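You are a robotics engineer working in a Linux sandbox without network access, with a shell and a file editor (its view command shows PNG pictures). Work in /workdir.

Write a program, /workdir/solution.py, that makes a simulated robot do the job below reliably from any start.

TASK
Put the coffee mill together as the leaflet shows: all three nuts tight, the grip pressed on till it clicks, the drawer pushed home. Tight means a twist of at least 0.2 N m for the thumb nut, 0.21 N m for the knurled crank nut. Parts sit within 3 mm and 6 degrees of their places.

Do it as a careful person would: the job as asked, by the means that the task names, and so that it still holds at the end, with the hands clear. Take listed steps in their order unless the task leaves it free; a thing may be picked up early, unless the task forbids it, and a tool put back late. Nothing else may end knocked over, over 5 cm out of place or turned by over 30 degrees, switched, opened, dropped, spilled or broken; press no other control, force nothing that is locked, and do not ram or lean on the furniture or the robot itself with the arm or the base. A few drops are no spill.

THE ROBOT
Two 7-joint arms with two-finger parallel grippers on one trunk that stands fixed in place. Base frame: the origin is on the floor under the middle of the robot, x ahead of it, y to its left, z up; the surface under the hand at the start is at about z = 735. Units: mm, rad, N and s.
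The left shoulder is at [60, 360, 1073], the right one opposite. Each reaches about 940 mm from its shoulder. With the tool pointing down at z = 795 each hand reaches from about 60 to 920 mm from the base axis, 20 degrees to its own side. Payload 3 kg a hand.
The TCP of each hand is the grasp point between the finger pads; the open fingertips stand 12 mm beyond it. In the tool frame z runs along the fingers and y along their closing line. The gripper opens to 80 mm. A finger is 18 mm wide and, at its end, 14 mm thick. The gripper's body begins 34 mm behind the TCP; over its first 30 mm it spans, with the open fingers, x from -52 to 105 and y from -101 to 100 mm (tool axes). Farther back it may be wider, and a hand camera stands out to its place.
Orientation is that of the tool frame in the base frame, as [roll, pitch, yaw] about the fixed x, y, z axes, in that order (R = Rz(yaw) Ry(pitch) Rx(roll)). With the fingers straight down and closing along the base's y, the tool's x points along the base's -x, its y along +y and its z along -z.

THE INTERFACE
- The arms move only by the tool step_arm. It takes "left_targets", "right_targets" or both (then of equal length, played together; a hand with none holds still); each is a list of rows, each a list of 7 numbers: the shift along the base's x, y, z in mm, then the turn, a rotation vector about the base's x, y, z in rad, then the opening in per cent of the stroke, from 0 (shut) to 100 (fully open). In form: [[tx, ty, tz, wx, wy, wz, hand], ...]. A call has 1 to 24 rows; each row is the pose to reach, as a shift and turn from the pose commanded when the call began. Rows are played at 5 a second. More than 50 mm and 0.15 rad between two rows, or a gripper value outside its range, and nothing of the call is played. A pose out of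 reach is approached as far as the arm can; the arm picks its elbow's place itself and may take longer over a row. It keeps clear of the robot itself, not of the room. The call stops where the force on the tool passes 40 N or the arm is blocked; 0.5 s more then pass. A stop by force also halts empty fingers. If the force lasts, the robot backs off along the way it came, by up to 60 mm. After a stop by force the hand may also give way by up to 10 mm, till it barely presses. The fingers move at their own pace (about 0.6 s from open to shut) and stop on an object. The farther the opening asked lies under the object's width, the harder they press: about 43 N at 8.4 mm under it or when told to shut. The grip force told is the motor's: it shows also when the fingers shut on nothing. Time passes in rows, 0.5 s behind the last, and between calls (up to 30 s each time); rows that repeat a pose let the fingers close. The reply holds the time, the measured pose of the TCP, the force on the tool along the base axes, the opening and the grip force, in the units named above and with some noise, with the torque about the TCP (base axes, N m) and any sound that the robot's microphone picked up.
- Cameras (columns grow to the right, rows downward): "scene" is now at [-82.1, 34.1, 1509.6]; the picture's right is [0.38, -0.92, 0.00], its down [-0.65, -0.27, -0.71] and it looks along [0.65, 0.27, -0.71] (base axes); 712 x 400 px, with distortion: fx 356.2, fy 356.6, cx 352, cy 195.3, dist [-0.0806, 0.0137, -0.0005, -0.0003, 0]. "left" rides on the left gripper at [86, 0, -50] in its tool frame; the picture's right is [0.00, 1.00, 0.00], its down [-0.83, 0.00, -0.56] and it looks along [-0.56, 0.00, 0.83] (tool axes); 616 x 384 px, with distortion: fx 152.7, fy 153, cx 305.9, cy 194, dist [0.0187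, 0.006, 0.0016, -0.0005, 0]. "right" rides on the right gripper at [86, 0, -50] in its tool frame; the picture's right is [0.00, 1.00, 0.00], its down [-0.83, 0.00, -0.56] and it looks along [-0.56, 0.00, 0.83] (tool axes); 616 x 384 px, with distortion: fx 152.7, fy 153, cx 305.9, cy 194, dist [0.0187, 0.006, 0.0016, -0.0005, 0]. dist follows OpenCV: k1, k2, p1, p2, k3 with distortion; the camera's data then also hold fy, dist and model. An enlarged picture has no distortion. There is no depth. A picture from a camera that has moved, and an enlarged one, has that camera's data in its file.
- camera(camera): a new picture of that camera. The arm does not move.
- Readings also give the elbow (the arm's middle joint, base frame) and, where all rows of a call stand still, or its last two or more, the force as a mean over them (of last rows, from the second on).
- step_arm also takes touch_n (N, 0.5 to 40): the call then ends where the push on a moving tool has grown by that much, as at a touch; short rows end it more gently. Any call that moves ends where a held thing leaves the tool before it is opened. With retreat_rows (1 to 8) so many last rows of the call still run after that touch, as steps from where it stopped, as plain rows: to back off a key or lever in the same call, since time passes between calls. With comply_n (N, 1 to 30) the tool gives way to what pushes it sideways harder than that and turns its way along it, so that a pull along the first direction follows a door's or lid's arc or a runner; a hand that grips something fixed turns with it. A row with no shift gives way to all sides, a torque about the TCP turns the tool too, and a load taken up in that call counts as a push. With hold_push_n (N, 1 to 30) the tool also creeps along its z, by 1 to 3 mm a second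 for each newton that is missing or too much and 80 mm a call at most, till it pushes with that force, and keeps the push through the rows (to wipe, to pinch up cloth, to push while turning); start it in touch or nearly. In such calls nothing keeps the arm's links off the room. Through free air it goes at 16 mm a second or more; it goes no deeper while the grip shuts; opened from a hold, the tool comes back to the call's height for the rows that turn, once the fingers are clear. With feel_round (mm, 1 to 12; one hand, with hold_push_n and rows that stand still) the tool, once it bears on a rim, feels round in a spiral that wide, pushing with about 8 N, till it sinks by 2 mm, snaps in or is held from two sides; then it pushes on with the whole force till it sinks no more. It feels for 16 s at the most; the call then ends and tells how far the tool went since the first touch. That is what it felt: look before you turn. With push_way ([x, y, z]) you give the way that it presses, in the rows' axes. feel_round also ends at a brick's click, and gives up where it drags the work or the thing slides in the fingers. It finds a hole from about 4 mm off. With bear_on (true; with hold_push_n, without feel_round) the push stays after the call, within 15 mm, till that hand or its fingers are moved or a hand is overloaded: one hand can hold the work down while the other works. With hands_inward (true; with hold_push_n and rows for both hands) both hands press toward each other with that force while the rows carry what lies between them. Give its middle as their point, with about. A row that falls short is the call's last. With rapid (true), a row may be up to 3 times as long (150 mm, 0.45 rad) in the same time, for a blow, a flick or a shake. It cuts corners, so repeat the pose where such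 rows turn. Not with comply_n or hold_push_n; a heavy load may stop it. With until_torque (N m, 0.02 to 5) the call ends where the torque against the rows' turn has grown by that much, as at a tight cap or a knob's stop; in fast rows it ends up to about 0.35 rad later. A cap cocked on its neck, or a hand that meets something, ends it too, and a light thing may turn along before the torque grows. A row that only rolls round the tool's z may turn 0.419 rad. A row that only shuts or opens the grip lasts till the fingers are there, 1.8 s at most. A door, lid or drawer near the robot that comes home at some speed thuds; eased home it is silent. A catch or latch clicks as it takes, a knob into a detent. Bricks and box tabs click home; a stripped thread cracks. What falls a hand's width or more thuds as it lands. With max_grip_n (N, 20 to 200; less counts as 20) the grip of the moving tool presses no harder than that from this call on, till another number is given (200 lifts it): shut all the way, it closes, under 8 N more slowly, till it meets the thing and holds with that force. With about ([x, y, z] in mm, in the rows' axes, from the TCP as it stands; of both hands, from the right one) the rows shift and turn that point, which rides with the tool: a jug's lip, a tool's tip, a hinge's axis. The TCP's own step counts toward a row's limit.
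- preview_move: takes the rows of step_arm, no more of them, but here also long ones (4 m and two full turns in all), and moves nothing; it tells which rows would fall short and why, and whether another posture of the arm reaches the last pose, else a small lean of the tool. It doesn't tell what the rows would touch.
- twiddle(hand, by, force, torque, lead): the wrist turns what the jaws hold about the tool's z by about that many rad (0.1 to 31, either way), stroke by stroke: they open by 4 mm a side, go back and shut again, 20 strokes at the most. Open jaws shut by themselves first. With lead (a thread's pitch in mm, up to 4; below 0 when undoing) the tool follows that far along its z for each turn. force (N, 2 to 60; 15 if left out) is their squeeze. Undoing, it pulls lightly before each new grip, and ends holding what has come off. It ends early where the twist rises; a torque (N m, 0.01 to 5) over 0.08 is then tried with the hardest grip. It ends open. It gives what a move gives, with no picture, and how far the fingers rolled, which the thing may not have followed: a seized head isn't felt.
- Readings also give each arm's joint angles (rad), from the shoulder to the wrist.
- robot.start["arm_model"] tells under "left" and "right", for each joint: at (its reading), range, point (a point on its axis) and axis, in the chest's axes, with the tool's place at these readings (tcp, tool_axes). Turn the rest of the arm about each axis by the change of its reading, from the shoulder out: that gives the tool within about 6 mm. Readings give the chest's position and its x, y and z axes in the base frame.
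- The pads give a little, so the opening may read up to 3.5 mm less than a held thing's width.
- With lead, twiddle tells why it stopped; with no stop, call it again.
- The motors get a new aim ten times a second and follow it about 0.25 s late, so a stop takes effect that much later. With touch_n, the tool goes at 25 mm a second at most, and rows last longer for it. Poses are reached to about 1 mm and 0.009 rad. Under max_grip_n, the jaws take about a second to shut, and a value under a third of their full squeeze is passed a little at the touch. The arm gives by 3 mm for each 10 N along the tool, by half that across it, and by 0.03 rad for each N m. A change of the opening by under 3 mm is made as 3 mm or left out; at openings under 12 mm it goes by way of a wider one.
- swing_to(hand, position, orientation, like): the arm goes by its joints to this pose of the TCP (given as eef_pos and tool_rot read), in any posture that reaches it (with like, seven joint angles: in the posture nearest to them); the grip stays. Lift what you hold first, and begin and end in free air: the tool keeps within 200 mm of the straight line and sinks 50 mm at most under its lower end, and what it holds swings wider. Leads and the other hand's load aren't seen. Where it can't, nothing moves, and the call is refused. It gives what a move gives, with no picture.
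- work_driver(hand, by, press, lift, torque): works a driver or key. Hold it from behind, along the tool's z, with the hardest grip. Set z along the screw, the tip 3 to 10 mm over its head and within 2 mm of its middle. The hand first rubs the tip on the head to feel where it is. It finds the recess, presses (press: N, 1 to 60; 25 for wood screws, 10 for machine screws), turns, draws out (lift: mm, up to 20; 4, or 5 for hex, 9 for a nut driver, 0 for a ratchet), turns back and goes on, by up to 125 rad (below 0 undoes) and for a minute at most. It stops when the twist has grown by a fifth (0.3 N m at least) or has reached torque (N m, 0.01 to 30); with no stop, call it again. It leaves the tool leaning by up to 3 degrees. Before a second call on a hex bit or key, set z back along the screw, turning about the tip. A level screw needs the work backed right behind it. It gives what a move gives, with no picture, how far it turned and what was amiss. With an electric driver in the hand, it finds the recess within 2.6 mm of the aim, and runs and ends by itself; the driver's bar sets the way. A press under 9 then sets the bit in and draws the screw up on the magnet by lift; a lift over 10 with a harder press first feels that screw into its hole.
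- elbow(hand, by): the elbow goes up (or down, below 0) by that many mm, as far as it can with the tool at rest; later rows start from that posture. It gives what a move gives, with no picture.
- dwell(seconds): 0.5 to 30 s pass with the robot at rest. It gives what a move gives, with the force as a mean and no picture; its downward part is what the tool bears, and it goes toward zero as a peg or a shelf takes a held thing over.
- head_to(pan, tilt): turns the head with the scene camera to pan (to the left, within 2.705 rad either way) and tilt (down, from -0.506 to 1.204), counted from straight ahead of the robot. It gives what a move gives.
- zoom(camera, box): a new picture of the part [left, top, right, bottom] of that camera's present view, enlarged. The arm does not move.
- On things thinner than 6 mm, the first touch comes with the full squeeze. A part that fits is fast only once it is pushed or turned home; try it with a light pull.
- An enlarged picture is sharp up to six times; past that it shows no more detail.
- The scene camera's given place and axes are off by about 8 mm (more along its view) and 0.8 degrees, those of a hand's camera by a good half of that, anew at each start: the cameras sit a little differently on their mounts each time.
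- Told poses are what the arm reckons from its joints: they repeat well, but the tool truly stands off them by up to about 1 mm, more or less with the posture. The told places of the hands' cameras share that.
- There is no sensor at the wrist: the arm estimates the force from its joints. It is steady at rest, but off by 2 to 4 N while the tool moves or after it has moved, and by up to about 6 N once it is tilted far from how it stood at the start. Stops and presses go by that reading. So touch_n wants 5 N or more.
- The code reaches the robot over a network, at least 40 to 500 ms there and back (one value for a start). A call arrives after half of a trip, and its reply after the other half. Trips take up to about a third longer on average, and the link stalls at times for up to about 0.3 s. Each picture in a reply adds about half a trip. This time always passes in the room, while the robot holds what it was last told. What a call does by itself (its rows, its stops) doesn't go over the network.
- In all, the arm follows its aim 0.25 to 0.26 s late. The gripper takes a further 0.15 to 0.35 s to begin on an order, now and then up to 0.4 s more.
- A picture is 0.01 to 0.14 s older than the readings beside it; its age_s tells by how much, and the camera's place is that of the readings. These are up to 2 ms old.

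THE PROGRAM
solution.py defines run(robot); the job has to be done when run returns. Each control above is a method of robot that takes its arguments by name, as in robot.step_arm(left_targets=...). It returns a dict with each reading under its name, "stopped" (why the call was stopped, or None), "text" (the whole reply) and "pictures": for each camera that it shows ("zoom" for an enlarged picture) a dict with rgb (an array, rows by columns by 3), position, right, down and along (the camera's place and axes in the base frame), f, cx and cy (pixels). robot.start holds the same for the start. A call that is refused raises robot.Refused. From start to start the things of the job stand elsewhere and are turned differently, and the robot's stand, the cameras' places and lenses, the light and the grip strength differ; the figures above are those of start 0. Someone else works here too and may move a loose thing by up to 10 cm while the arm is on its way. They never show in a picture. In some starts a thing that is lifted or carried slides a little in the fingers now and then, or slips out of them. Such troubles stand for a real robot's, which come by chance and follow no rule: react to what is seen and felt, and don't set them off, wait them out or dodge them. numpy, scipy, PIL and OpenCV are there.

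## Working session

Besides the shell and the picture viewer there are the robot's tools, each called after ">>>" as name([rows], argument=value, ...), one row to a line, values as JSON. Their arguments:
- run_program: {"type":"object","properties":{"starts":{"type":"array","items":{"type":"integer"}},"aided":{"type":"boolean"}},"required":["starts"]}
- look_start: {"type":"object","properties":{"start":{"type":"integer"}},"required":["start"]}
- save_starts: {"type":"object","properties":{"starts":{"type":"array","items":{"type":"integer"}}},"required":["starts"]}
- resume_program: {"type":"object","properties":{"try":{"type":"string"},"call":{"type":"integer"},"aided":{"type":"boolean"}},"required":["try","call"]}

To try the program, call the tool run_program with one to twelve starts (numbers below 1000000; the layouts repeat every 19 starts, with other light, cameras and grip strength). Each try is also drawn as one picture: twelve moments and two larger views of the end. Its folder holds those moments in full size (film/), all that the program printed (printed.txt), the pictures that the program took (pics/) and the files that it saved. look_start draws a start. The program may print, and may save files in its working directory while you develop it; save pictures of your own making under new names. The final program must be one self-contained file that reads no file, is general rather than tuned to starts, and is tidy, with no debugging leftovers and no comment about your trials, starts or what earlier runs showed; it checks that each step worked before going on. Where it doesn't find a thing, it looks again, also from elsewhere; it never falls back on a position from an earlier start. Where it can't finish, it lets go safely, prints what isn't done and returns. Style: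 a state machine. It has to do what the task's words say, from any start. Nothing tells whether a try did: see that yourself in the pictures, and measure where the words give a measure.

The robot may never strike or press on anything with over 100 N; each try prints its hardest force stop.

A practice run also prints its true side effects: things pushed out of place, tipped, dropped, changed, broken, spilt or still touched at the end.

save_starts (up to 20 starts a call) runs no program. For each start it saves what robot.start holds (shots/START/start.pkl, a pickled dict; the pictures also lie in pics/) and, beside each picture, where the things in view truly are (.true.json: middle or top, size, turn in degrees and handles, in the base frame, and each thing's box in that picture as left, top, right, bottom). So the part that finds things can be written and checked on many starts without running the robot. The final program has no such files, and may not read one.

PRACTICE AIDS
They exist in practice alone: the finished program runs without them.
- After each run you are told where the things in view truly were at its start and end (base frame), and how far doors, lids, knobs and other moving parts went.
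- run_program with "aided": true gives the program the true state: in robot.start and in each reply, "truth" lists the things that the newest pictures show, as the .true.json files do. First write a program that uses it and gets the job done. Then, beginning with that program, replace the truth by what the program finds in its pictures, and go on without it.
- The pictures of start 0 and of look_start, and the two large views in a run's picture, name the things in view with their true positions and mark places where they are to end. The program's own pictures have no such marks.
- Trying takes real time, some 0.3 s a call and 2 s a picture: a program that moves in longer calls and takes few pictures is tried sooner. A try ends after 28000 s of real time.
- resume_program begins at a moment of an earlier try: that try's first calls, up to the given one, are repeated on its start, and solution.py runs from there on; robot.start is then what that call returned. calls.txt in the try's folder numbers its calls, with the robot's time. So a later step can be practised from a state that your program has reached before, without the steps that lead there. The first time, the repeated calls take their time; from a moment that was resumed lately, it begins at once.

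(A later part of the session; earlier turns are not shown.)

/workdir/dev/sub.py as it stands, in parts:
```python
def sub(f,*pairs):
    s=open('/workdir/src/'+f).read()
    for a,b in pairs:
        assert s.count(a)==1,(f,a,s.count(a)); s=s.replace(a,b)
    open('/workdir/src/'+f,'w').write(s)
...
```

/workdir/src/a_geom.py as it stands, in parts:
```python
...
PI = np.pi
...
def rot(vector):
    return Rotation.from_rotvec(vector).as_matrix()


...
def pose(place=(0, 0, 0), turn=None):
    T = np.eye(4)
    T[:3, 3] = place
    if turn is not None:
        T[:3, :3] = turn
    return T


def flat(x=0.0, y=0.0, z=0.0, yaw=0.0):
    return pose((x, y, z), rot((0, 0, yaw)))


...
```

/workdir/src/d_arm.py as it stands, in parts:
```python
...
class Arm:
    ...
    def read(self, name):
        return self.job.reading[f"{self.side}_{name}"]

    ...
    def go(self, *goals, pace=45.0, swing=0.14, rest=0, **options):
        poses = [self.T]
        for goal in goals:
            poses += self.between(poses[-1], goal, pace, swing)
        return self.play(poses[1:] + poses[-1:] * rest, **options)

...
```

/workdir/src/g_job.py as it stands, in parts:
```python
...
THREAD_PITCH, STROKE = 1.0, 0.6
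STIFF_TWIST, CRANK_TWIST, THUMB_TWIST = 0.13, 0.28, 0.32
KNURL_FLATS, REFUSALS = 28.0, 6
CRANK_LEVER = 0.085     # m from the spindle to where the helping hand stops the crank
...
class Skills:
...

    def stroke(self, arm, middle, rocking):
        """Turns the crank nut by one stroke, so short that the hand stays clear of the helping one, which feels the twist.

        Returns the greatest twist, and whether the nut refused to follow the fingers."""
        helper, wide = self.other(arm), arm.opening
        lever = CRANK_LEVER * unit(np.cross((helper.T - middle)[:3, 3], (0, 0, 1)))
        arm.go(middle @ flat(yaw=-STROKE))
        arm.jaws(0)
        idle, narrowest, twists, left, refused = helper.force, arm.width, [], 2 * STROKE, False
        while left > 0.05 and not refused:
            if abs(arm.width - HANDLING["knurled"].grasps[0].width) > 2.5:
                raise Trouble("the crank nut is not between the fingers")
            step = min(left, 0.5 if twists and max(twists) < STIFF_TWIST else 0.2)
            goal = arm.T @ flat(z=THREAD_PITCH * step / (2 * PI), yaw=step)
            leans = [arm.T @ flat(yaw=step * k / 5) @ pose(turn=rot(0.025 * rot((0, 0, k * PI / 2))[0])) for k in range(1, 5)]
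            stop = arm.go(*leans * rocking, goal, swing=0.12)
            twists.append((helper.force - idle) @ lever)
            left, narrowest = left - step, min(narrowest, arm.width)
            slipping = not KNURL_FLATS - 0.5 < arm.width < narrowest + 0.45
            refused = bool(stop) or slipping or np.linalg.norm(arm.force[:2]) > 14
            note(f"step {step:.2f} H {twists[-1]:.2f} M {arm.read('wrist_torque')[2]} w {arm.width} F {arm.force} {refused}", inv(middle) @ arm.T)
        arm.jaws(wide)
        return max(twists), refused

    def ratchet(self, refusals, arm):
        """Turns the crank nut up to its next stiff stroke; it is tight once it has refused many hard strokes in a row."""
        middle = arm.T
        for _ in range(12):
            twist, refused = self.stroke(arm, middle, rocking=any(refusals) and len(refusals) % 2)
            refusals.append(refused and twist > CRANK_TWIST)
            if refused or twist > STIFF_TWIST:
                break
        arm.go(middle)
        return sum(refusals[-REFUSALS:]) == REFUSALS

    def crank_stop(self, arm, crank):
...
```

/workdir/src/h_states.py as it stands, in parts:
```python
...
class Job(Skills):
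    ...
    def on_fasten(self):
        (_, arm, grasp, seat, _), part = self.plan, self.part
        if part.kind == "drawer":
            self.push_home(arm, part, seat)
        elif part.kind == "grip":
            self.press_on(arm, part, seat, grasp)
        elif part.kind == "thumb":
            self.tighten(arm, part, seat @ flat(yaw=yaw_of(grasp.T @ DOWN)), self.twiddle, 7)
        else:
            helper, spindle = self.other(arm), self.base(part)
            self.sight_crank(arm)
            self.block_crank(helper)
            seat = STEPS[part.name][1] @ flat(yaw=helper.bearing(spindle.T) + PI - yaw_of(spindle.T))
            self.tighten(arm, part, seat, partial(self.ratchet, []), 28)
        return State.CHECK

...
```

```bash
cd /workdir && cat dev/e_truth.py dev/e_r2.py dev/e_cycle2.py dev/trace.py mk.sh mkfinal.py; ls runs/059*; grep -c "" runs/059*/log.txt
```

```text
_stroke=Job.stroke
def stroke(j,arm,middle):
    r=_stroke(j,arm,middle)
    if r[1] or r[0]>STIFF_TWIST:
        j.call('zoom',camera=arm.side,box=[200.,100.,420.,330.])
        y={k:(true(k) or [(0,0,0)])[0] for k in('case','spindle','crank','knurled')}
        print('STROKE',f'{r[0]:.2f}',r[1],'nut-spindle',(y['knurled'][1]-y['spindle'][1])%360,y)
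    else: print('STROKE',f'{r[0]:.2f}')
    return r
Job.stroke=stroke
D.pics=False
def run(robot):
    j=resumed(robot,46,('ring','spindle','hopper','bridge','thumb1','thumb2','crank'),cal=False)
    arm,helper=sorted(j.arms,key=lambda a:-a.width)
    j.things['helper']=Thing('helper',helper.T)
    arm.go(arm.T@flat(yaw=-STROKE)); arm.go(raised(arm.T,90),pace=12); print(arm.calibrate())
    part=j.part=j.things['knurled']; spindle=j.base(part); part.T=spindle.T@STEPS['knurled'][1]
    seat=STEPS[part.name][1]@flat(yaw=helper.bearing(spindle.T)+PI-yaw_of(spindle.T))
    j.plan=Plan(0,arm,part.handling.grasps[0],seat); j.unfinished=State.FASTEN
    j.tighten(arm,part,seat,partial(j.ratchet,[]),28)
    j.on_check(); j.on_align()
    sp=Thing('spindle',np.eye(4)); print('EMPTY BLOCK',j.identify([arm],sp,middle_of(sp.shape,raised(j.things['block'].T,BLOCK))))
D.pics=False
def run(robot):
    j=resumed(robot,46,('ring','spindle','hopper','bridge','thumb1','thumb2','crank'),cal=False)
    arm,helper=sorted(j.arms,key=lambda a:-a.width); HT=helper.T
    j.things['helper']=Thing('helper',helper.T)
    middle=arm.T@flat(yaw=-STROKE); middle=flat(*middle[:3,3],yaw_of(middle@DOWN))@DOWN@flat(z=.4); wide=41
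    S=dict(total=2079,last=None,c0=None)
    def truth():
        j.call('zoom',camera=arm.side,box=[200.,100.,420.,330.])
        y={k:true(k)[0] for k in('case','spindle','knurled')}; now=y['knurled'][1]-y['spindle'][1]
        if S['last'] is not None: S['total']+=(S['last']-now+180)%360-180
        else: S['c0']=np.array(y['case'][0][:2])
        S['last']=now; S['shift']=np.array(y['case'][0][:2])-S['c0']
        return S['total']
    def mid(): return flat(*S['shift'])@flat(0,-1.5)@middle
    def plain(a,b):
        arm.go(mid()@flat(yaw=a),swing=.14); arm.jaws(0); arm.go(arm.T@flat(yaw=b-a),swing=.14); arm.jaws(wide)
    def cross(way):
        helper.go(flat(*S['shift'])@HT@flat(z=-32),pace=16); plain(-.37*way,.37*way); helper.move(flat(*S['shift'])@HT,pace=12)
    L=[]
    def mynote(tag,T):
        if tag.startswith('step'): p=tag.split(); L.append(f'{p[3]}/{p[7]}'); S['g']=arm.read('grip_force')
    globals()['note']=mynote
    truth()
    for rocking in(0,1,0,1,0,1):
        arm.jaws(wide,max_grip_n=22)
        still=0; print('== rocking',rocking)
        for s in range(16):
            before=S['total']; arm.go(raised(mid(),10),mid(),swing=.14); L.clear()
            try: tw,ref=j.stroke(arm,mid(),rocking if s<10 else 1-rocking)
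            except Trouble as e: print(e); arm.jaws(wide); tw=ref=0
            now=truth(); print(s,'total',now,ref,' '.join(L),S['shift'],S['g'])
            still=still+1 if now-before<2 else 0
            if still>=1 and now>=2355: break
        arm.jaws(wide,max_grip_n=200)
        cross(1)
        for _ in range(6):
            if truth()>2255: plain(.6,-.6)
        cross(-1); truth()
    arm.go(middle); arm.go(raised(arm.T,40),pace=12)
def trace(name):
    f=getattr(Job,name)
    def g(s):
        if name!='on_choose': print('>>>',name,s.part and s.part.name,'t',s.reading['t'],'w',s.plan.arm and s.plan.arm.width,'call',D.n)
        r=f(s)
        if name=='on_survey':
            for t in s.things.values(): print('   FOUND',t.name,desc(t.T),t in s.missing)
        if name=='on_choose' and r is State.FETCH: p=s.plan; print('>>> PLAN',s.part.name,f'{p.cost:.1f}',p.arm.side,p.direct,desc(p.grasp.T@DOWN))
        if name=='on_check' and D.truth: print('   TRUE',true(s.part.kind),'case',true('case'),'crank',true('crank'))
        if name=='on_finish' and 'case' in s.things: scene(s,apply(s.things['case'].T,(0,0,90)),170,'end')
        return r
    setattr(Job,name,g)
for n in dir(Job):
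    if n.startswith('on_'): trace(n)
SURV=dict(views=[],back=[])
_ov=Arm.overlook; _zm=Arm.zoom
def pack(a,v): return (v.rgb,v.f,v.centre,v.T,a.T,a.width)
def zoom(a,m,size):
    v=_zm(a,m,size)
    if not a.job.things:
        if size==0.29: SURV['views'].append(pack(a,v))
        if size==0.55:
            SURV['back'].append(pack(a,v))
            if len(SURV['back'])==3: pickle.dump((camera_pose(a.job.robot.start['pictures']['scene']),SURV['views'],SURV['back'],None),open('survey.pkl','wb'))
    elif size==0.29: pickle.dump(pack(a,v),open(f'v{D.n:03d}.pkl','wb'))
    return v
Arm.zoom=zoom
_sp=Job.spot_part
def spot_part(j,arms,part,views,around,tried):
    pickle.dump((part.name,around,j.top,{t.name:t.T for t in j.standing()}),open(f'spot{D.n:03d}.pkl','wb'))
    if D.truth: print('   SPOT',D.n,part.name,around,'TRUE',true(part.kind))
    r=_sp(j,arms,part,views,around,tried); print('   SPOTTED',r,desc(part.T),part.middle); return r
Job.spot_part=spot_part

_cf=confirm
def confirm(kind,guesses,first,second):
    s,T=_cf(kind,guesses,first,second); print(f'   CONFIRM [{D.n}] {kind} {s:.2f} lean {np.degrees(tilt_of(T)):.0f}',middle_of(SHAPES[kind],T).round())
    overlay(second,[(SHAPES[kind],T)],'confirm_'+kind); return s,T

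_sh=Job.shove
def shove(j,arm,thing,stroke):
    print('>>> STROKE',thing.name,arm.side,len(stroke),f'{j.plan.cost:.1f}',desc(stroke[0]@DOWN),'to',stroke[-1][:3,3],'thing',desc(thing.T))
    _sh(j,arm,thing,stroke)
Job.shove=shove
#!/bin/bash
cd /workdir; cat src/*.py dev/common.py "$@" > solution.py; python3 -m py_compile solution.py
import glob,re
s=''.join(open(f).read() for f in sorted(glob.glob('/workdir/src/*.py')))
s=''.join(l for l in s.splitlines(True) if not l.strip().startswith('note('))
open('/workdir/solution.py','w').write(s); compile(s,'s','exec'); print(len(s.splitlines()),'lines')
calls.txt
film
film.png
log.txt
pics
printed.txt
solution.py
79
```

```bash
cd /workdir && sed -n 272,530p src/g_job.py
```

```text
        return arm

    def mill_shift(self, helper):
        """The shortest free slide over the table that brings the crank's end within the helping hand's reach."""
        case = self.things["case"]
        for far, aside in product(range(0, 160, 10), (0, -0.3, 0.3, -0.6, 0.6, -0.9, 0.9)):
            shift = -far * rot((0, 0, helper.bearing(case.T) + aside))[:2, 0]
            crank = flat(*shift) @ case.T @ STEPS["spindle"][1] @ STEPS["crank"][1]
            if self.crank_stop(helper, crank).cost < 3 and (far == 0 or self.slides_freely(shift)):
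                return shift
        return np.zeros(2)

    def pushing_pose(self, arm, home):
        """The pose, in the drawer's frame, in which the shut fingertips best push on its knob."""
        cloud, found = self.cloud(self.things["drawer"]), []
        for yaw, lean in product(ROUND[abs(np.sin(ROUND)) > 0.6], (0.3, 0.45, 0.6, 0.75, 0.9)):
            T = pose(turn=rot((lean, 0, 0))) @ hold(yaw=yaw)
            T = pose(KNOB - fingertips(T, (0, 1, 0))) @ T
            found.append(Plan(2 * abs(np.cos(yaw)) + trouble_at(arm, home @ T, 0, cloud, 3, (0,))
                              + trouble_at(arm, home @ flat(y=-DRAWER_HELD - 20) @ T, 0, cloud, 3), arm, goal=T))
        if best_of(found).arm is None:
            raise Trouble("the hand has no room in front of the drawer")
        return best_of(found).goal

    # ------------------------------------------------------------ looking over the table

    def survey(self, ahead, aside):
        """Finds the table's top and what stands on it, from three stations high over it."""
        camera = camera_pose(self.robot.start["pictures"]["scene"])
        middle = camera[1, 3] + camera[1, 2] * (TABLE - camera[2, 3]) / camera[2, 2]
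        main, other = self.arms if middle > 0 else self.arms[::-1]
        stations, wides = [], []
        for arm, offset in ((other, -310), (main, 390), (main, 40)):
            arm.move(arm.over(arm.T, TABLE + 350), flat(ahead, middle + main.sign * (offset + aside), TABLE + 350) @ DOWN, rest=1)
            arm.calibrated = arm.calibrated or arm.calibrate()
            stations.append(arm.overlook())
            wides.append([arm.zoom(arm.lens.centre + (0, 50), 0.55)])
            if arm is other:
                arm.move(raised(arm.T, arm.rest[2, 3] - arm.T[2, 3]), arm.rest)
        chart = Chart(stations, (320, middle - 780), (960, middle + 780))
        wide = Chart(wides, (500, middle - 700), (1010, middle + 800))
        self.top = chart.table_top()
        chart.allowed = inside_by(self.top, chart.cells) > 8
        found = {kind: facing(T, stations) for kind, T in chart.find(["case"], 2)}
        if not found:
            raise Trouble("the case is not to be seen")
        wide.explain(SHAPES["case"], found["case"])
        found.update(wide.find(["leaflet"], 5))
        if "leaflet" not in found:
            raise Trouble("the leaflet is not to be seen")
        chart.explain(SHAPES["leaflet"], found["leaflet"])
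        found.update(chart.find(["drawer", "hopper", "bridge", "stand", "crank", "ring"], 3))
        found.update(chart.find(["thumb1", "thumb2", "grip", "knurled"], 5, chart.clutter(5)))
        if "stand" in found:
            found.update(block=found["stand"], spindle=raised(found["stand"], BLOCK))
        self.things = {name: Thing(name, found.get(name, found["case"])) for name in ("case", "leaflet", "block", *STEPS)}
        self.missing = [self.things[name] for name in STEPS if name not in found]

    def seek(self, thing):
        """Looks for a thing, first round its last place and then all over the table; tells whether it was found."""
        arms, earlier, tried = [arm for arm in self.arms if arm.load] or self.arms, [], []
        if thing.kind == "spindle" and self.identify(arms, thing, middle_of(thing.shape, raised(self.things["block"].T, BLOCK))):
            return True
        (x0, y0), (x1, y1) = self.top.min(0), self.top.max(0)
        spots = [thing.middle[:2]] * 3 + [self.things["case"].T[:2, 3]] * 2
        for spot in spots + [(0.6 * x0 + 0.4 * x1, y) for y in np.linspace(y0 + 120, y1 - 120, 5)]:
            arm = self.vantage(arms, np.r_[spot, TABLE], 320, earlier)
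            if arm:
                views = arm.overlook()
                earlier.append(views[0])
                if self.spot_mill(views) if thing.kind == "case" else self.spot_part(arms, thing, views, np.array(spot), tried):
                    return True
        return False

    def spot_mill(self, views):
        case, shape = self.things["case"], self.mill()[0]
        for most in (6, 30):
            starts = search(shape, case.T, views, XY, 120, 3, [about(case.T, (0, 0, a * 0.05)) for a in range(-most, most + 1)])
            T, share = best_fit(shape, starts[:2], views, ON_TABLE)
            if share > 0.55:
                self.shift_mill(T)
                return True
        return False

    def spot_part(self, arms, part, views, around, tried):
        """Tries what no known thing explains in these views as the part, and looks closely at the likeliest places."""
        chart = Chart([views], around - 260, around + 260)
        chart.allowed = inside_by(self.top, chart.cells) > 12
        in_block = part.kind == "spindle" and part.width is None
        for thing in self.standing(*[self.things["block"]] * in_block):
            chart.explain(thing.shape, thing.T)
        spots = chart.clutter(6) + [middle_of(part.shape, T) * (1, 1, 0) + (0, 0, TABLE)
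                                    for T in chart.guesses("stand" if part.kind == "spindle" else part.kind, 2)]
        rated = [(score - np.linalg.norm(spot[:2] - around) / 1200, middle_of(part.shape, T) if score > 0.3 else spot)
                 for spot in spots for score, T in recognise(part.kind, spot, views, 12 + part.radius / 3, 2.5)[:1]]
        before = len(tried)
        for _, point in sorted(rated, key=lambda pair: -pair[0]):
            near = [np.linalg.norm(point - other) < 12 + part.radius / 2 for other in tried]
            if len(tried) < before + 3 and sum(near) < 2 and not any(near[before:]):
                tried.append(point)
                if self.identify(arms, part, point):
                    return True
        return False

    def identify(self, arms, part, point):
        """Looks closely at a point from two sides; tells whether the part is there, and takes its pose."""
        reach = part.radius
        arm = self.vantage(arms, point, 70 + reach)
        if arm is None:
            return False
        first, spot = self.view(arm, point, reach + 22, part), np.r_[point[:2], TABLE]
        fits = recognise(part.kind, spot, [first], 14, 1)[:3]
        if all(score < 0.65 for score, _ in fits):
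            fits += recognise(part.kind, spot, [first], 8 + reach / 2, 2, leaning=True)[:3]
        score, T = max(fits, key=lambda fit: fit[0], default=(0, part.T))
        point = middle_of(part.shape, T)
        arm = score > SURE[part.kind] - 0.03 and self.vantage(arms, point, 70 + reach, [first])
        if not arm:
            return False
        score, T = confirm(part.kind, [T for score, T in fits if score > 0.29], first, self.view(arm, point, reach + 22, part))
        if score > SURE[part.kind]:
            part.T, part.sighted = T, True
            if part.kind == "spindle" and tilt_of(T) < 0.05:
                self.things["block"].T = raised(T, -BLOCK)
        return score > SURE[part.kind]

    # ------------------------------------------------------------ close looks

    def view(self, arm, point, radius, *subjects):
        """A close picture round a point, with all that may hide the subjects."""
        view = arm.picture(point, radius)
        if arm.load:
            arm.load.T = arm.T @ arm.load.held
        view.blinds += [(thing.shape, thing.T) for thing in self.standing(*subjects) if np.linalg.norm(thing.T[:2, 3] - point[:2]) < 220]
        return view

    def portrait(self, arm, thing, T):
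        ends = thing.shape.ends
        radius = np.linalg.norm(ends[1] - ends[0]) * 0.36 + (32 if thing.kind == "knurled" else 8)
        return self.view(arm, apply(T, ends.mean(0)), radius, thing)

    def locate(self, arm, thing, earlier=()):
        """Measures where a loose thing stands; earlier views of it make that finer."""
        view, shape = self.portrait(arm, thing, thing.T), thing.shape
        turns = spins(thing.kind, thing.T)[:1 if thing.sighted else None]
        T, share = settle(shape, search(shape, thing.T, [view], XY, 4 if earlier else 14, 1, turns)[0], [view])
        if share < 0.45 or not thing.sighted and not tinted(thing.kind, T, [view]):
            raise Lost(thing)
        if earlier and np.linalg.norm((T - thing.T)[:3, 3]) < 1.5:
            T, share = settle(shape, T, [*earlier, view], (4, 3, 2.5))
        thing.T, thing.sighted = T, True
        return view

    def check_load(self, arm):
        """Measures how the load now lies in the fingers."""
        part = arm.load
        if not arm.holds():
            raise Lost(part, "has left the fingers")
        T = arm.T @ part.held
        view = self.portrait(arm, part, T)
        pivot = arm.T @ pose((0, 0, 5))
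        pinched = part.kind == "hopper"
        spread = (3, 0.6, 3, 0.1, 0.1, 0.1) if pinched else IN_HAND
        _, unmoved = refine(part.shape, T, [view], FIXED, pivot, reaches=(2.5, 2.5))
        found, share = refine(part.shape, T, [view], spread, pivot)
        if max(share, unmoved) < 0.85 * part.share:
            others = (-0.1, 0, 0.1) if pinched else (0,)
            turns = [about(pivot, (a, b, c)) for a in others for b in np.arange(-6, 7) * 0.06 for c in others]
            starts = search(part.shape, T, [view], arm.T[:3, [0, 2]].T, 8, 1, turns)[:3]
            found, share = best_fit(part.shape, [found] + starts, [view], spread, pivot)
        if max(share, unmoved) < 0.5 * part.share:
            raise Awry(f"the {part.kind} lies awry in the fingers")
        if share > unmoved + 0.06:
            part.held = inv(arm.T) @ found
        part.T = arm.T @ part.held

    def mill(self):
        """The shape of the case with the parts that stand still on it, and these things."""
        mounted = [thing for thing in self.things.values() if thing.on_mill and thing.kind not in ("crank", "grip")]
        return Solid(*[Placed(thing.shape, inv(self.things["case"].T) @ thing.T) for thing in mounted]), mounted

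    def sight_mill(self, arm, point):
        """Measures where the mill now stands, from a picture that holds its middle and a point."""
        case, (shape, mounted) = self.things["case"], self.mill()
        middle = apply(case.T, (0, 0, DECK))
        view = self.view(arm, (point + middle) / 2, 55 + np.linalg.norm(point - middle) / 3, *mounted)
        spread = (2, 2, 0.25, 0.001, 0.001, 0.03)
        T, share = refine(shape, case.T, [view], spread)
        if share < 0.68:
            starts = search(shape, case.T, [view], XY, 15, 1.5, [about(case.T, (0, 0, a * 0.04)) for a in range(-4, 5)])
            T, share = best_fit(shape, [T] + starts[:2], [view], spread)
        if share < 0.5:
            raise Lost(case)
        self.shift_mill(T)
        case.sighted = True

    def shift_mill(self, T):
        change = T @ inv(self.things["case"].T)
        for thing in self.things.values():
            if thing.on_mill:
                thing.T = change @ thing.T

    def sight_seat(self, arm, part):
        """Measures where a part's seat now is."""
        base = self.base(part)
        point = (base.T @ STEPS[part.name][1])[:3, 3] + (0, 0, 12)
        self.sight_mill(arm, point)
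        if base.kind == "crank" or part.kind == "crank" and arm.load:
            radius, step = (45, 0.02) if base.kind == "crank" else (17, 0.05)
            view = self.view(arm, point, radius, base)
            starts = search(base.shape, base.T, [view], XY, 0.5, 0.5, [about(base.T, (0, 0, a * step)) for a in range(-15, 16)])
            T, share = best_fit(base.shape, starts[:3], [view], (0.3, 0.3, 0.3, 0.005, 0.005, 1.5 * step))
            if share < 0.4:
                raise Trouble(f"the {base.kind} is not to be seen")
            base.T = T

    def inspect(self, arm, part, seat):
        """Measures how far out of its seat a part that was let go stands."""
        self.sight_seat(arm, part)
        seat = self.base(part).T @ seat
        way = -seat[:3, 1] if part.kind == "drawer" else seat[:3, 2]
        out = max((part.T - seat)[:3, 3] @ way, 0)
        start = pose(way * out / 2) @ seat @ flat(yaw=yaw_of(inv(seat) @ part.T))
        view = self.portrait(arm, part, start)
        spread = (0.7, 3, 0.7, 0.01, 0.01, 0.02) if part.kind == "drawer" else ON_SEAT
        droops = [about(start, (0, a, 0)) for a in np.arange(0, 0.19 if part.kind == "crank" else 0.01, 0.02)]
        turns = spins(part.kind, start) if part.kind == "spindle" else droops
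        starts = search(part.shape, start, [view], (way, 0 * way), out / 2 + 4, 1, turns)
        T, share = best_fit(part.shape, starts[:2], [view], spread)
        note(f"inspect {part.name} {share:.2f}", inv(seat) @ T)
        if share < 0.42:
            raise Lost(part, "is not in its seat")
        part.T = T
        return (T - seat)[:3, 3] @ way

    def look_again(self, arm, part, seat):
        """Looks from other sides for a part that was not seen in its seat; tells whether it is there."""
        earlier = [arm.picture(part.middle, 50)]
        for _ in range(2):
            with suppress(Lost):
                if self.vantage([arm], part.middle, 110, earlier):
                    earlier.append(arm.picture(part.middle, 50))
                    self.inspect(arm, part, seat)
                    return True
        return False

    # ------------------------------------------------------------ handling

    def get_clear(self, arm):
        """Lifts a hand from whatever it was doing; a drawer is first drawn out of the case."""
        part, case = arm.load, self.things["case"]
        if arm.off(arm.rest) > 30:
            if not part:
                arm.jaws(min(max(arm.opening, arm.width + 10), 80))
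            elif part.kind == "drawer":
                x, y, z = (inv(case.T @ STEPS["drawer"][1]) @ arm.T @ part.held)[:3, 3]
                if abs(x) < 15 and z < 15 and -100 < y < 0:
                    arm.go(flat(*(-100 - y) * case.T[:2, 1]) @ arm.T, pace=5)
            arm.go(arm.over(arm.T, TABLE + 230), pace=12)
```

```bash
cd /workdir && cat runs/059*/log.txt | cut -c1-170; echo; cat runs/058*/log.txt | cut -c1-170 | head -60
```

```text
== rocking 0
0 total 2146.0 False -0.03/29.0 -0.02/29.0 0.02/29.0 [0. 0.] 19.4
1 total 2209.0 False 0.06/28.4 0.11/28.4 0.18/28.4 [0. 0.] 18.8
2 total 2272.0 False 0.16/28.4 0.19/28.4 0.26/28.4 0.29/28.4 0.34/28.4 0.39/28.7 [0. 0.] 20.1
3 total 2291.0 True 0.20/29.4 0.11/28.4 0.39/28.4 0.41/28.4 0.35/29.0 [0. 0.] 19.4
4 total 2293.0 True 0.20/28.4 0.24/29.0 [0. 0.] 21.1
5 total 2293.0 True 0.17/28.4 0.32/29.0 [0. 0.] 20.7
6 total 2326.0 True 0.14/28.4 0.24/28.4 0.22/28.4 0.29/28.4 0.22/29.4 [0. 0.] 20.2
7 total 2351.0 True 0.30/28.4 0.40/28.4 0.41/28.4 0.40/29.0 [0. 0.] 21.3
8 total 2354.0 True 0.36/29.0 0.15/29.4 [0. 0.] 21.6
9 total 2368.0 True 0.38/28.4 0.35/28.7 0.31/29.4 [0. 0.] 22.8
10 total 2372.0 True 0.06/28.4 0.30/29.4 [0. 0.] 20.2
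11 total 2373.0 True 0.14/28.7 0.37/28.4 0.24/29.4 [0. 0.] 19.4
== rocking 1
0 total 2244.0 False -0.03/28.4 0.11/28.1 0.22/28.1 [-1. -1.] 19.6
1 total 2280.0 True 0.20/28.7 0.16/28.7 0.16/28.7 0.25/29.0 [-1. -1.] 21.1
2 total 2304.0 True 0.31/28.7 0.34/28.7 0.26/29.0 [-1. -1.] 21.7
3 total 2314.0 True 0.28/29.4 0.20/28.4 0.39/28.7 0.34/29.4 [-1. -1.] 20.0
4 total 2325.0 True 0.28/29.0 0.27/29.0 0.17/28.4 0.40/28.4 0.32/29.0 [-1. -1.] 21.1
5 total 2330.0 True 0.37/28.1 0.32/29.0 [-1. -1.] 20.6
6 total 2335.0 True 0.15/28.4 0.29/28.7 0.18/29.4 [-1. -1.] 20.1
7 total 2338.0 True 0.06/28.7 0.18/29.4 [-1. -1.] 20.0
8 total 2343.0 True 0.19/29.0 0.32/28.4 0.41/29.0 [ 0. -1.] 18.7
9 total 2350.0 True 0.19/29.4 0.17/28.7 0.36/28.4 0.28/29.0 [ 0. -1.] 19.8
10 total 2352.0 True 0.28/29.0 0.17/29.4 [ 0. -1.] 21.1
11 total 2354.0 True 0.37/29.0 [ 0. -1.] 21.7
12 total 2356.0 True 0.44/28.7 [ 0. -1.] 20.8
13 total 2361.0 True 0.53/28.4 0.33/29.0 [ 0. -1.] 22.6
14 total 2367.0 True 0.38/28.4 0.40/28.7 0.32/29.4 [ 0. -2.] 21.3
15 total 2368.0 True 0.07/28.4 0.22/29.0 [ 0. -2.] 19.6
== rocking 0
0 total 2245.0 False 0.01/28.7 0.11/28.4 0.25/28.4 [-2. -6.] 18.7
1 total 2310.0 False 0.31/28.4 0.31/28.4 0.34/28.4 0.39/28.4 0.37/28.4 0.39/28.4 [-2. -6.] 19.3
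2 total 2327.0 True 0.22/29.4 0.12/29.0 0.44/28.4 0.54/28.4 0.32/29.0 [-2. -6.] 21.1
3 total 2360.0 True 0.31/28.4 0.43/28.4 0.27/28.4 0.51/28.7 0.37/29.4 [-2. -6.] 21.6
4 total 2368.0 True 0.52/28.4 0.42/28.7 0.35/29.4 [-2. -6.] 23.0
5 total 2369.0 True 0.09/28.4 0.16/29.0 [-2. -6.] 19.9
== rocking 1
0 total 2244.0 False 0.11/28.4 0.06/28.4 0.12/28.4 [ -4. -11.] 18.8
1 total 2281.0 False 0.21/28.7 0.21/28.7 0.23/29.0 0.25/29.0 0.17/29.0 0.19/28.4 [ -4. -11.] 18.9
2 total 2302.0 True 0.30/28.4 0.34/28.7 0.35/29.0 [ -4. -11.] 22.5
3 total 2312.0 False 0.10/29.0 0.28/29.4 0.09/29.0 0.30/28.4 0.27/28.4 [ -4. -11.] 16.9
4 total 2324.0 True 0.35/29.0 0.22/29.0 0.25/28.4 0.36/28.7 0.32/29.4 [ -4. -11.] 20.6
5 total 2331.0 True 0.44/28.1 0.51/29.0 [ -4. -11.] 21.4
6 total 2335.0 True 0.20/28.4 0.41/28.7 0.33/29.4 [ -4. -11.] 20.9
7 total 2340.0 True 0.14/28.7 0.37/28.4 0.30/29.0 [ -4. -11.] 19.4
8 total 2344.0 True 0.17/29.0 0.31/28.4 0.43/29.0 [ -4. -11.] 18.6
9 total 2350.0 True 0.35/29.4 0.18/28.4 0.49/28.4 0.41/29.0 [ -4. -11.] 19.7
10 total 2353.0 True 0.29/29.0 0.18/29.4 [ -4. -11.] 21.2
11 total 2355.0 True 0.25/29.0 [ -4. -11.] 21.6
12 total 2368.0 True 0.38/28.4 0.41/28.7 [ -4. -11.] 20.9
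13 total 2370.0 True 0.13/28.4 0.35/28.7 0.24/29.4 [ -4. -11.] 21.0
14 total 2372.0 True 0.08/28.7 0.16/29.4 [ -4. -11.] 19.9
15 total 2374.0 True 0.23/29.0 0.43/28.4 0.37/29.4 [ -4. -11.] 19.6
== rocking 0
0 total 2244.0 False 0.08/28.4 0.14/28.4 0.19/28.4 0.21/28.4 0.15/28.4 [ -5. -15.] 18.5
1 total 2310.0 False 0.28/28.4 0.30/28.4 0.30/28.4 0.27/28.4 0.33/28.4 0.39/28.4 [ -5. -15.] 19.9
2 total 2328.0 True 0.26/29.4 0.13/29.0 0.36/28.4 0.42/28.4 0.38/29.0 [ -5. -15.] 20.3
3 total 2334.0 True 0.20/28.4 0.39/28.7 0.31/29.4 [ -5. -15.] 21.4
4 total 2337.0 True 0.15/28.7 0.31/28.4 0.21/29.4 [ -5. -15.] 19.9
5 total 2343.0 False 0.11/29.0 0.22/29.4 0.11/28.7 0.38/28.4 0.23/28.7 [ -5. -15.] 18.0
6 total 2348.0 True 0.27/29.4 0.08/28.7 0.25/28.7 0.21/29.4 [ -5. -15.] 20.2
7 total 2353.0 True 0.35/29.4 0.23/29.0 0.31/28.4 0.37/29.0 [ -5. -15.] 20.3
8 total 2357.0 True 0.40/28.7 0.37/29.4 [ -5. -15.] 22.6
9 total 2367.0 True 0.47/28.4 0.42/29.0 [ -5. -15.] 21.1
10 total 2367.0 True 0.17/28.4 0.41/28.7 0.31/29.4 [ -5. -15.] 20.8
== rocking 1
0 total 2243.0 False 0.03/28.1 0.15/28.1 0.20/28.1 0.19/28.1 0.12/28.1 [ -6. -17.] 19.7
1 total 2281.0 False 0.17/28.7 0.20/29.0 0.16/29.0 0.25/29.0 0.21/29.0 0.13/28.4 [ -6. -17.] 18.5
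2 total 2305.0 True 0.33/28.4 0.32/28.7 0.31/29.0 [ -6. -17.] 21.8
3 total 2314.0 True 0.18/29.0 0.10/28.4 0.31/28.7 0.24/29.4 [ -6. -17.] 19.9
4 total 2326.0 True 0.40/29.0 0.34/29.0 0.27/28.4 0.48/28.4 0.35/29.0 [ -6. -17.] 21.4
5 total 2332.0 True 0.27/28.4 0.24/29.0 [ -6. -17.] 20.1
6 total 2337.0 True 0.15/28.4 0.51/28.7 0.39/29.4 [ -6. -17.] 20.0
7 total 2345.0 False 0.09/29.0 0.15/29.4 0.11/28.7 0.23/28.4 0.22/28.7 [ -6. -17.] 18.3
8 total 2351.0 True 0.32/29.4 0.21/28.7 0.37/28.4 0.38/29.0 [ -6. -17.] 19.4
9 total 2355.0 True 0.32/29.0 0.20/29.4 [ -6. -17.] 21.8
10 total 2367.0 True 0.45/28.4 0.39/28.7 [ -6. -17.] 21.5
11 total 2368.0 True 0.11/28.4 0.16/29.0 [ -6. -17.] 19.7

== step
0 total 2147.0 H [0.03 0.04 0.02 0.05 0.04 0.08] W [29. 29. 29. 29. 29. 29. 29.] [0. 0.]
1 total 2210.0 H [0.06 0.09 0.1  0.09 0.15 0.23] W [28.4 28.4 28.4 28.4 28.4 28.1 28.1] [0. 0.]
2 total 2276.0 H [0.21 0.22 0.25 0.31 0.35 0.35] W [28.1 28.1 28.1 28.1 28.1 28.1 28.1] [0. 0.]
3 total 2312.0 H [0.42 0.45 0.24 0.34 0.45 0.55] W [28.7 28.7 29.  29.  28.1 28.1 28.1] [0. 0.]
4 total 2352.0 H [0.2  0.34 0.18 0.33 0.41 0.45] W [28.7 28.7 29.  29.  28.1 28.1 28.1] [0. 0.]
5 total 2370.0 H [0.44 0.48 0.36] W [28.4 28.7 28.7 29. ] [0. 0.]
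6 total 2373.0 H [0.04 0.64 0.47] W [29.  28.4 28.1 29. ] [0. 0.]
7 total 2373.0 H [0.2  0.42 0.5 ] W [29.  28.7 28.1 29. ] [0. 0.]
8 total 2373.0 H [0.14 0.37 0.3 ] W [29.  28.7 28.1 29. ] [0. 0.]
9 total 2373.0 H [0.12 0.46 0.35] W [29.  28.7 28.1 29. ] [0. 0.]
10 total 2373.0 H [0.12 0.42 0.37] W [29.  28.7 28.1 29. ] [0. 0.]
== fast
0 total 2109.0 H [0.04 0.05 0.05] W [28.7 28.7 28.7 28.7] [-1. -2.]
1 total 2144.0 H [ 0.01 -0.05 -0.05] W [28.4 28.1 28.1 28.1] [-1. -2.]
2 total 2145.0 H [ 0.   -0.01 -0.02] W [28.1 28.1 28.1 28.1] [-1. -2.]
3 total 2146.0 H [-0.02  0.04  0.05] W [28.4 28.4 28.4 28.1] [-1. -2.]
4 total 2145.0 H [-0. -0.  0.] W [28.4 28.4 28.4 28.4] [-1. -2.]
5 total 2169.0 H [0.01 0.2  0.35] W [28.7 28.7 28.7 28.7] [-1. -2.]
6 total 2236.0 H [0.17 0.2  0.33] W [29. 29. 29. 29.] [-1. -2.]
7 total 2287.0 H [0.14 0.18 0.15] W [29.  29.  29.  28.1] [-1. -2.]
8 total 2342.0 H [0.3  0.42 0.43] W [28.7 28.7 28.7 29. ] [-1. -2.]
9 total 2355.0 H [0.4  0.17] W [28.7 28.1 27.4] [-1. -2.]
10 total 2362.0 H [0.37 0.62 0.23] W [28.7 29.  28.4 28.1] [-2. -2.]
11 total 2361.0 H [0.25] W [28.1 29.4] [-1. -2.]
12 total 2362.0 H [0.36] W [28.1 29. ] [-1. -2.]
== rock
0 total 2087.0 H [-0.01  0.02 -0.05 -0.08 -0.08 -0.1 ] W [28.1 28.1 28.1 28.1 28.1 28.1 28.1] [ 2. -6.]
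1 total 2103.0 H [ 0.02  0.04  0.07  0.01 -0.12 -0.12] W [28.1 28.1 28.1 28.1 28.1 28.1 28.1] [ 2. -6.]
2 total 2109.0 H [0.04 0.05 0.13 0.14 0.15 0.24] W [28.4 28.1 28.1 28.1 28.1 28.1 28.1] [ 2. -6.]
3 total 2112.0 H [-0.01  0.01  0.06 -0.03  0.04  0.01] W [28.4 28.1 28.1 28.1 28.1 28.1 28.1] [ 2. -6.]
4 total 2113.0 H [-0.    0.01  0.01 -0.01 -0.08 -0.06] W [28.4 28.1 28.1 28.1 28.1 28.1 28.1] [ 2. -6.]
5 total 2167.0 H [-0.01  0.06  0.02  0.18  0.35  0.55] W [28.4 28.1 28.1 28.1 28.1 28.1 28.1] [ 2. -6.]
6 total 2234.0 H [0.13 0.16 0.15 0.19 0.29 0.26] W [28.7 28.7 28.7 28.7 28.7 28.7 29. ] [ 2. -6.]
7 total 2278.0 H [0.19 0.2  0.25 0.23 0.22 0.38] W [29.  29.  29.  29.  29.  28.1 28.1] [ 2. -6.]
8 total 2338.0 H [0.21 0.2  0.19 0.32 0.37 0.36] W [28.4 28.4 28.4 28.7 28.7 28.7 29. ] [ 2. -6.]
9 total 2356.0 H [0.24 0.25 0.37 0.38 0.44] W [29.  29.  28.1 28.1 28.4 29. ] [-2. -3.]
10 total 2357.0 H [0.53 0.32] W [28.4 28.7 29. ] [-2. -3.]
11 total 2356.0 H [0.46 0.27] W [28.1 28.4 29. ] [-2. -3.]
12 total 2356.0 H [0.67 0.57] W [28.1 28.1 29. ] [-2. -4.]
== step
0 total 2111.0 H [ 0.01  0.   -0.   -0.01  0.01 -0.  ] W [29. 29. 29. 29. 29. 29. 29.] [-3. -9.]
1 total 2126.0 H [-0.    0.01  0.01  0.    0.01 -0.01] W [28.4 28.4 28.4 28.4 28.4 28.4 28.4] [-3. -8.]
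2 total 2128.0 H [-0.    0.01  0.01  0.01  0.    0.  ] W [28.1 28.1 28.1 28.1 28.1 28.1 28.1] [-3. -8.]
3 total 2131.0 H [-0.01 -0.01 -0.05 -0.03 -0.03 -0.05] W [28.1 28.1 28.1 28.1 28.1 28.1 28.1] [-3. -8.]
4 total 2133.0 H [0.02 0.01 0.   0.02 0.   0.  ] W [28.4 28.4 28.4 28.4 28.4 28.4 28.4] [-3. -8.]
5 total 2166.0 H [-0.02 -0.01 -0.01  0.26  0.26  0.38] W [28.7 28.7 28.7 28.7 28.7 28.7 28.7] [-3. -8.]
6 total 2234.0 H [0.14 0.17 0.19 0.24 0.21 0.22] W [29. 29. 29. 29. 29. 29. 29.] [-3. -8.]
7 total 2284.0 H [0.23 0.21 0.27 0.31 0.23 0.36] W [29.  29.  29.  29.  29.  28.7 28.1] [-3. -8.]
8 total 2338.0 H [0.2  0.26 0.3  0.3  0.41 0.41] W [29. 29. 29. 29. 29. 29. 29.] [-3. -8.]
9 total 2357.0 H [0.1  0.53 0.58 0.66 0.42] W [28.4 28.1 28.1 28.1 28.4 27.1] [-4. -8.]
10 total 2357.0 H [0.54 0.39] W [28.4 28.4 29.4] [-4. -8.]
11 total 2356.0 H [0.49 0.26] W [28.1 28.4 29.4] [-4. -8.]
12 total 2357.0 H [0.59 0.24] W [28.1 28.4 29. ] [-4. -8.]
== fast
0 total 2171.0 H [0.03 0.23 0.54] W [28.4 28.4 28.1 28.1] [-4. -8.]
1 total 2239.0 H [0.24 0.27 0.32] W [28.7 28.7 28.7 28.7] [-4. -8.]
2 total 2304.0 H [0.32 0.3  0.35] W [29. 29. 29. 29.] [-4. -8.]
3 total 2352.0 H [0.33 0.47 0.57] W [29.  28.1 28.1 28.1] [-4. -8.]
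4 total 2357.0 H [0.2  0.73 0.16] W [29.  28.7 28.4 12.9] [-7. -5.]
```

```bash
cd /workdir && cat > /tmp/ed.py <<'EOF'
exec(open('dev/sub.py').read())
sub('g_job.py',
("KNURL_FLATS, REFUSALS = 28.0, 6","KNURL_FLATS, REFUSALS = 28.0, 8"),
("def stroke(self, arm, middle, rocking):","def stroke(self, arm, middle):"),
("""            goal = arm.T @ flat(z=THREAD_PITCH * step / (2 * PI), yaw=step)
            leans = [arm.T @ flat(yaw=step * k / 5) @ pose(turn=rot(0.025 * rot((0, 0, k * PI / 2))[0])) for k in range(1, 5)]
            stop = arm.go(*leans * rocking, goal, swing=0.12)
""","""            stop = arm.go(arm.T @ flat(z=THREAD_PITCH * step / (2 * PI), yaw=step), swing=0.12)
"""),
("""it is tight once it has refused many hard strokes in a row.""","""it is tight once it has refused many hard ones."""),
("""            twist, refused = self.stroke(arm, middle, rocking=any(refusals) and len(refusals) % 2)
            refusals.append(refused and twist > CRANK_TWIST)
            if refused or twist > STIFF_TWIST:
                break
        arm.go(middle)
        return sum(refusals[-REFUSALS:]) == REFUSALS
""","""            twist, refused = self.stroke(arm, middle)
            if refused or twist > STIFF_TWIST:
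                refusals.append(refused and twist > CRANK_TWIST)
                break
            refusals.clear()
        arm.go(middle)
        return sum(refusals) >= REFUSALS
"""))
sub('h_states.py',("partial(self.ratchet, []), 28)","partial(self.ratchet, []), 36)"))
EOF
python3 /tmp/ed.py; sed -i 's/,28)/,36)/' dev/e_r2.py; grep -n "def stroke" -A36 src/g_job.py; ./mk.sh dev/trace.py dev/e_truth.py dev/e_r2.py
```

```text
674:    def stroke(self, arm, middle):
675-        """Turns the crank nut by one stroke, so short that the hand stays clear of the helping one, which feels the twist.
676-
677-        Returns the greatest twist, and whether the nut refused to follow the fingers."""
678-        helper, wide = self.other(arm), arm.opening
679-        lever = CRANK_LEVER * unit(np.cross((helper.T - middle)[:3, 3], (0, 0, 1)))
680-        arm.go(middle @ flat(yaw=-STROKE))
681-        arm.jaws(0)
682-        idle, narrowest, twists, left, refused = helper.force, arm.width, [], 2 * STROKE, False
683-        while left > 0.05 and not refused:
684-            if abs(arm.width - HANDLING["knurled"].grasps[0].width) > 2.5:
685-                raise Trouble("the crank nut is not between the fingers")
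686-            step = min(left, 0.5 if twists and max(twists) < STIFF_TWIST else 0.2)
687-            stop = arm.go(arm.T @ flat(z=THREAD_PITCH * step / (2 * PI), yaw=step), swing=0.12)
688-            twists.append((helper.force - idle) @ lever)
689-            left, narrowest = left - step, min(narrowest, arm.width)
690-            slipping = not KNURL_FLATS - 0.5 < arm.width < narrowest + 0.45
691-            refused = bool(stop) or slipping or np.linalg.norm(arm.force[:2]) > 14
692-            note(f"step {step:.2f} H {twists[-1]:.2f} M {arm.read('wrist_torque')[2]} w {arm.width} F {arm.force} {refused}", inv(middle) @ arm.T)
693-        arm.jaws(wide)
694-        return max(twists), refused
695-
696-    def ratchet(self, refusals, arm):
697-        """Turns the crank nut up to its next stiff stroke; it is tight once it has refused many hard ones."""
698-        middle = arm.T
699-        for _ in range(12):
700-            twist, refused = self.stroke(arm, middle)
701-            if refused or twist > STIFF_TWIST:
702-                refusals.append(refused and twist > CRANK_TWIST)
703-                break
704-            refusals.clear()
705-        arm.go(middle)
706-        return sum(refusals) >= REFUSALS
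707-
708-    def crank_stop(self, arm, crank):
709-        """Where a hand's shut fingertips best stand in the way of the crank's end."""
710-        yaw, plans = arm.bearing(crank), []
```

>>> resume_program(try="053_start46", call=717, aided=true)

```text
start 46: the program ran to its end; ended at 1871 s after 213 calls; force stops 0; side effects: none; picture: runs/060_start46/film.png
truly, at the start (base frame, mm): coffee mill case middle [483.0, 439.0, 808.0], turned 2.0 degrees; ring burr middle [442.0, 641.0, 748.0], turned 166.0 degrees; burr spindle middle [554.0, 575.0, 804.0], turned -64.0 degrees; brass mill hopper middle [699.0, 640.0, 757.0], turned -15.0 degrees; bearing bridge middle [461.0, 805.0, 740.0], turned -30.0 degrees; mill crank middle [456.0, 57.0, 748.0], turned 82.0 degrees; wooden mill drawer middle [709.0, 310.0, 754.0], turned 43.0 degrees; thumb nut middle [705.0, 477.0, 742.0], turned -146.0 degrees; thumb nut middle [520.0, 88.0, 742.0], turned -140.0 degrees; knurled crank nut middle [419.0, 186.0, 745.0], turned -142.0 degrees; crank grip middle [530.0, -54.0, 752.0], turned 2.0 degrees; spindle block middle [554.0, 575.0, 742.0], turned -64.0 degrees; table up button middle [345.0, -10.0, 692.0], slid to -0.0 (shut 0.0, open 2.0); table down button middle [345.0, -53.0, 692.0], slid to -0.0 (shut 0.0, open 2.0); sit-stand table top middle [696.0, 395.0, 688.0], slid to -0.0 (shut 0.0, open 400.0)
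truly, at the end (base frame, mm): coffee mill case middle [483.0, 438.0, 808.0], turned 2.0 degrees; ring burr middle [483.0, 438.0, 814.0], turned -178.0 degrees; burr spindle middle [483.0, 438.0, 852.0], turned -100.0 degrees; brass mill hopper middle [482.0, 437.0, 837.0], turned -74.0 degrees; bearing bridge middle [483.0, 438.0, 866.0], turned 2.0 degrees; mill crank middle [523.0, 440.0, 904.0], turned 2.0 degrees; wooden mill drawer middle [709.0, 310.0, 754.0], turned 43.0 degrees; thumb nut middle [423.0, 436.0, 878.0], turned -157.0 degrees; thumb nut middle [543.0, 441.0, 878.0], turned -146.0 degrees; knurled crank nut middle [484.0, 438.0, 913.0], turned 41.0 degrees; crank grip middle [530.0, -54.0, 752.0], turned 2.0 degrees; spindle block middle [554.0, 575.0, 742.0], turned -64.0 degrees; sit-stand table top middle [696.0, 395.0, 688.0], slid to -0.0 (shut 0.0, open 400.0); coffee mill leaflet middle [929.0, 642.0, 868.0], turned -90.0 degrees
truly, parts that move: table up button slides from 0 (shut) to 2 (open) mm: -0 at the start, -0 to -0 on the way, -0 at the end; table down button slides from 0 (shut) to 2 (open) mm: -0 at the start, -0 to -0 on the way, -0 at the end; sit-stand table top slides from 0 (shut) to 400 (open) mm: -0 at the start, -0 to -0 on the way, -0 at the end
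```

```bash
cd /workdir; grep -E "STROKE|EMPTY|crank off|TRUE" runs/060*/log.txt | cut -c1-200; cat runs/060*/printed.txt
```

```text
STROKE 0.06
STROKE 0.14 False nut-spindle 303.0 {'case': ([483.0, 438.0, 808.0], 2.0, 0), 'spindle': ([483.0, 438.0, 852.0], 157.0, 1), 'crank': ([474.0, 399.0, 904.0], -104.0, 1), 'knurled': ([483.0, 437.0, 913.
STROKE 0.36 False nut-spindle 239.0 {'case': ([483.0, 438.0, 808.0], 2.0, 0), 'spindle': ([483.0, 438.0, 852.0], 157.0, 1), 'crank': ([474.0, 399.0, 904.0], -103.0, 1), 'knurled': ([483.0, 437.0, 913.
STROKE 0.59 False nut-spindle 202.0 {'case': ([483.0, 438.0, 808.0], 2.0, 0), 'spindle': ([483.0, 438.0, 852.0], 157.0, 0), 'crank': ([474.0, 399.0, 904.0], -103.0, 0), 'knurled': ([483.0, 437.0, 913.
STROKE 0.57 True nut-spindle 178.0 {'case': ([483.0, 438.0, 808.0], 2.0, 0), 'spindle': ([483.0, 438.0, 852.0], 157.0, 0), 'crank': ([474.0, 399.0, 904.0], -103.0, 0), 'knurled': ([483.0, 437.0, 913.0
STROKE 0.50 True nut-spindle 177.0 {'case': ([483.0, 438.0, 808.0], 2.0, 0), 'spindle': ([483.0, 438.0, 852.0], 157.0, 0), 'crank': ([474.0, 399.0, 904.0], -103.0, 0), 'knurled': ([483.0, 437.0, 913.0
STROKE 0.46 True nut-spindle 175.0 {'case': ([483.0, 438.0, 808.0], 2.0, 0), 'spindle': ([483.0, 438.0, 852.0], 156.0, 0), 'crank': ([474.0, 399.0, 904.0], -103.0, 0), 'knurled': ([483.0, 437.0, 913.0
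STROKE 0.58 True nut-spindle 141.0 {'case': ([483.0, 438.0, 808.0], 2.0, 0), 'spindle': ([483.0, 438.0, 852.0], 156.0, 0), 'crank': ([474.0, 399.0, 904.0], -103.0, 0), 'knurled': ([483.0, 437.0, 913.0
STROKE 0.50 True nut-spindle 142.0 {'case': ([483.0, 438.0, 808.0], 2.0, 0), 'spindle': ([483.0, 438.0, 852.0], 155.0, 1), 'crank': ([474.0, 399.0, 904.0], -103.0, 1), 'knurled': ([483.0, 437.0, 913.0
STROKE 0.32 True nut-spindle 142.0 {'case': ([483.0, 438.0, 808.0], 2.0, 0), 'spindle': ([483.0, 438.0, 852.0], 155.0, 1), 'crank': ([474.0, 399.0, 904.0], -103.0, 1), 'knurled': ([483.0, 437.0, 913.0
STROKE 0.51 True nut-spindle 141.0 {'case': ([483.0, 438.0, 808.0], 2.0, 0), 'spindle': ([483.0, 438.0, 852.0], 155.0, 1), 'crank': ([474.0, 399.0, 904.0], -103.0, 1), 'knurled': ([483.0, 437.0, 913.0
STROKE 0.40 True nut-spindle 141.0 {'case': ([483.0, 438.0, 808.0], 2.0, 0), 'spindle': ([483.0, 438.0, 852.0], 155.0, 1), 'crank': ([474.0, 399.0, 904.0], -103.0, 1), 'knurled': ([483.0, 437.0, 913.0
   TRUE [([483.0, 437.0, 913.0], -64.0, 1)] case [([483.0, 438.0, 808.0], 2.0, 0)] crank [([474.0, 399.0, 904.0], -103.0, 1)]
   [184] crank off 106.0 [483.31 436.71 890.88] yaw -103.72 tilt [ 0.01 -0.  ]
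   [193] crank off 34.7 [484.36 437.72 890.96] yaw -32.49 tilt [ 0.02 -0.01]
   [202] crank off 12.6 [483.52 438.12 890.87] yaw -10.31 tilt [ 0.   -0.03]
   [211] crank off -0.4 [484.24 437.98 890.87] yaw 2.50 tilt [-0.02 -0.07]
EMPTY BLOCK False
```

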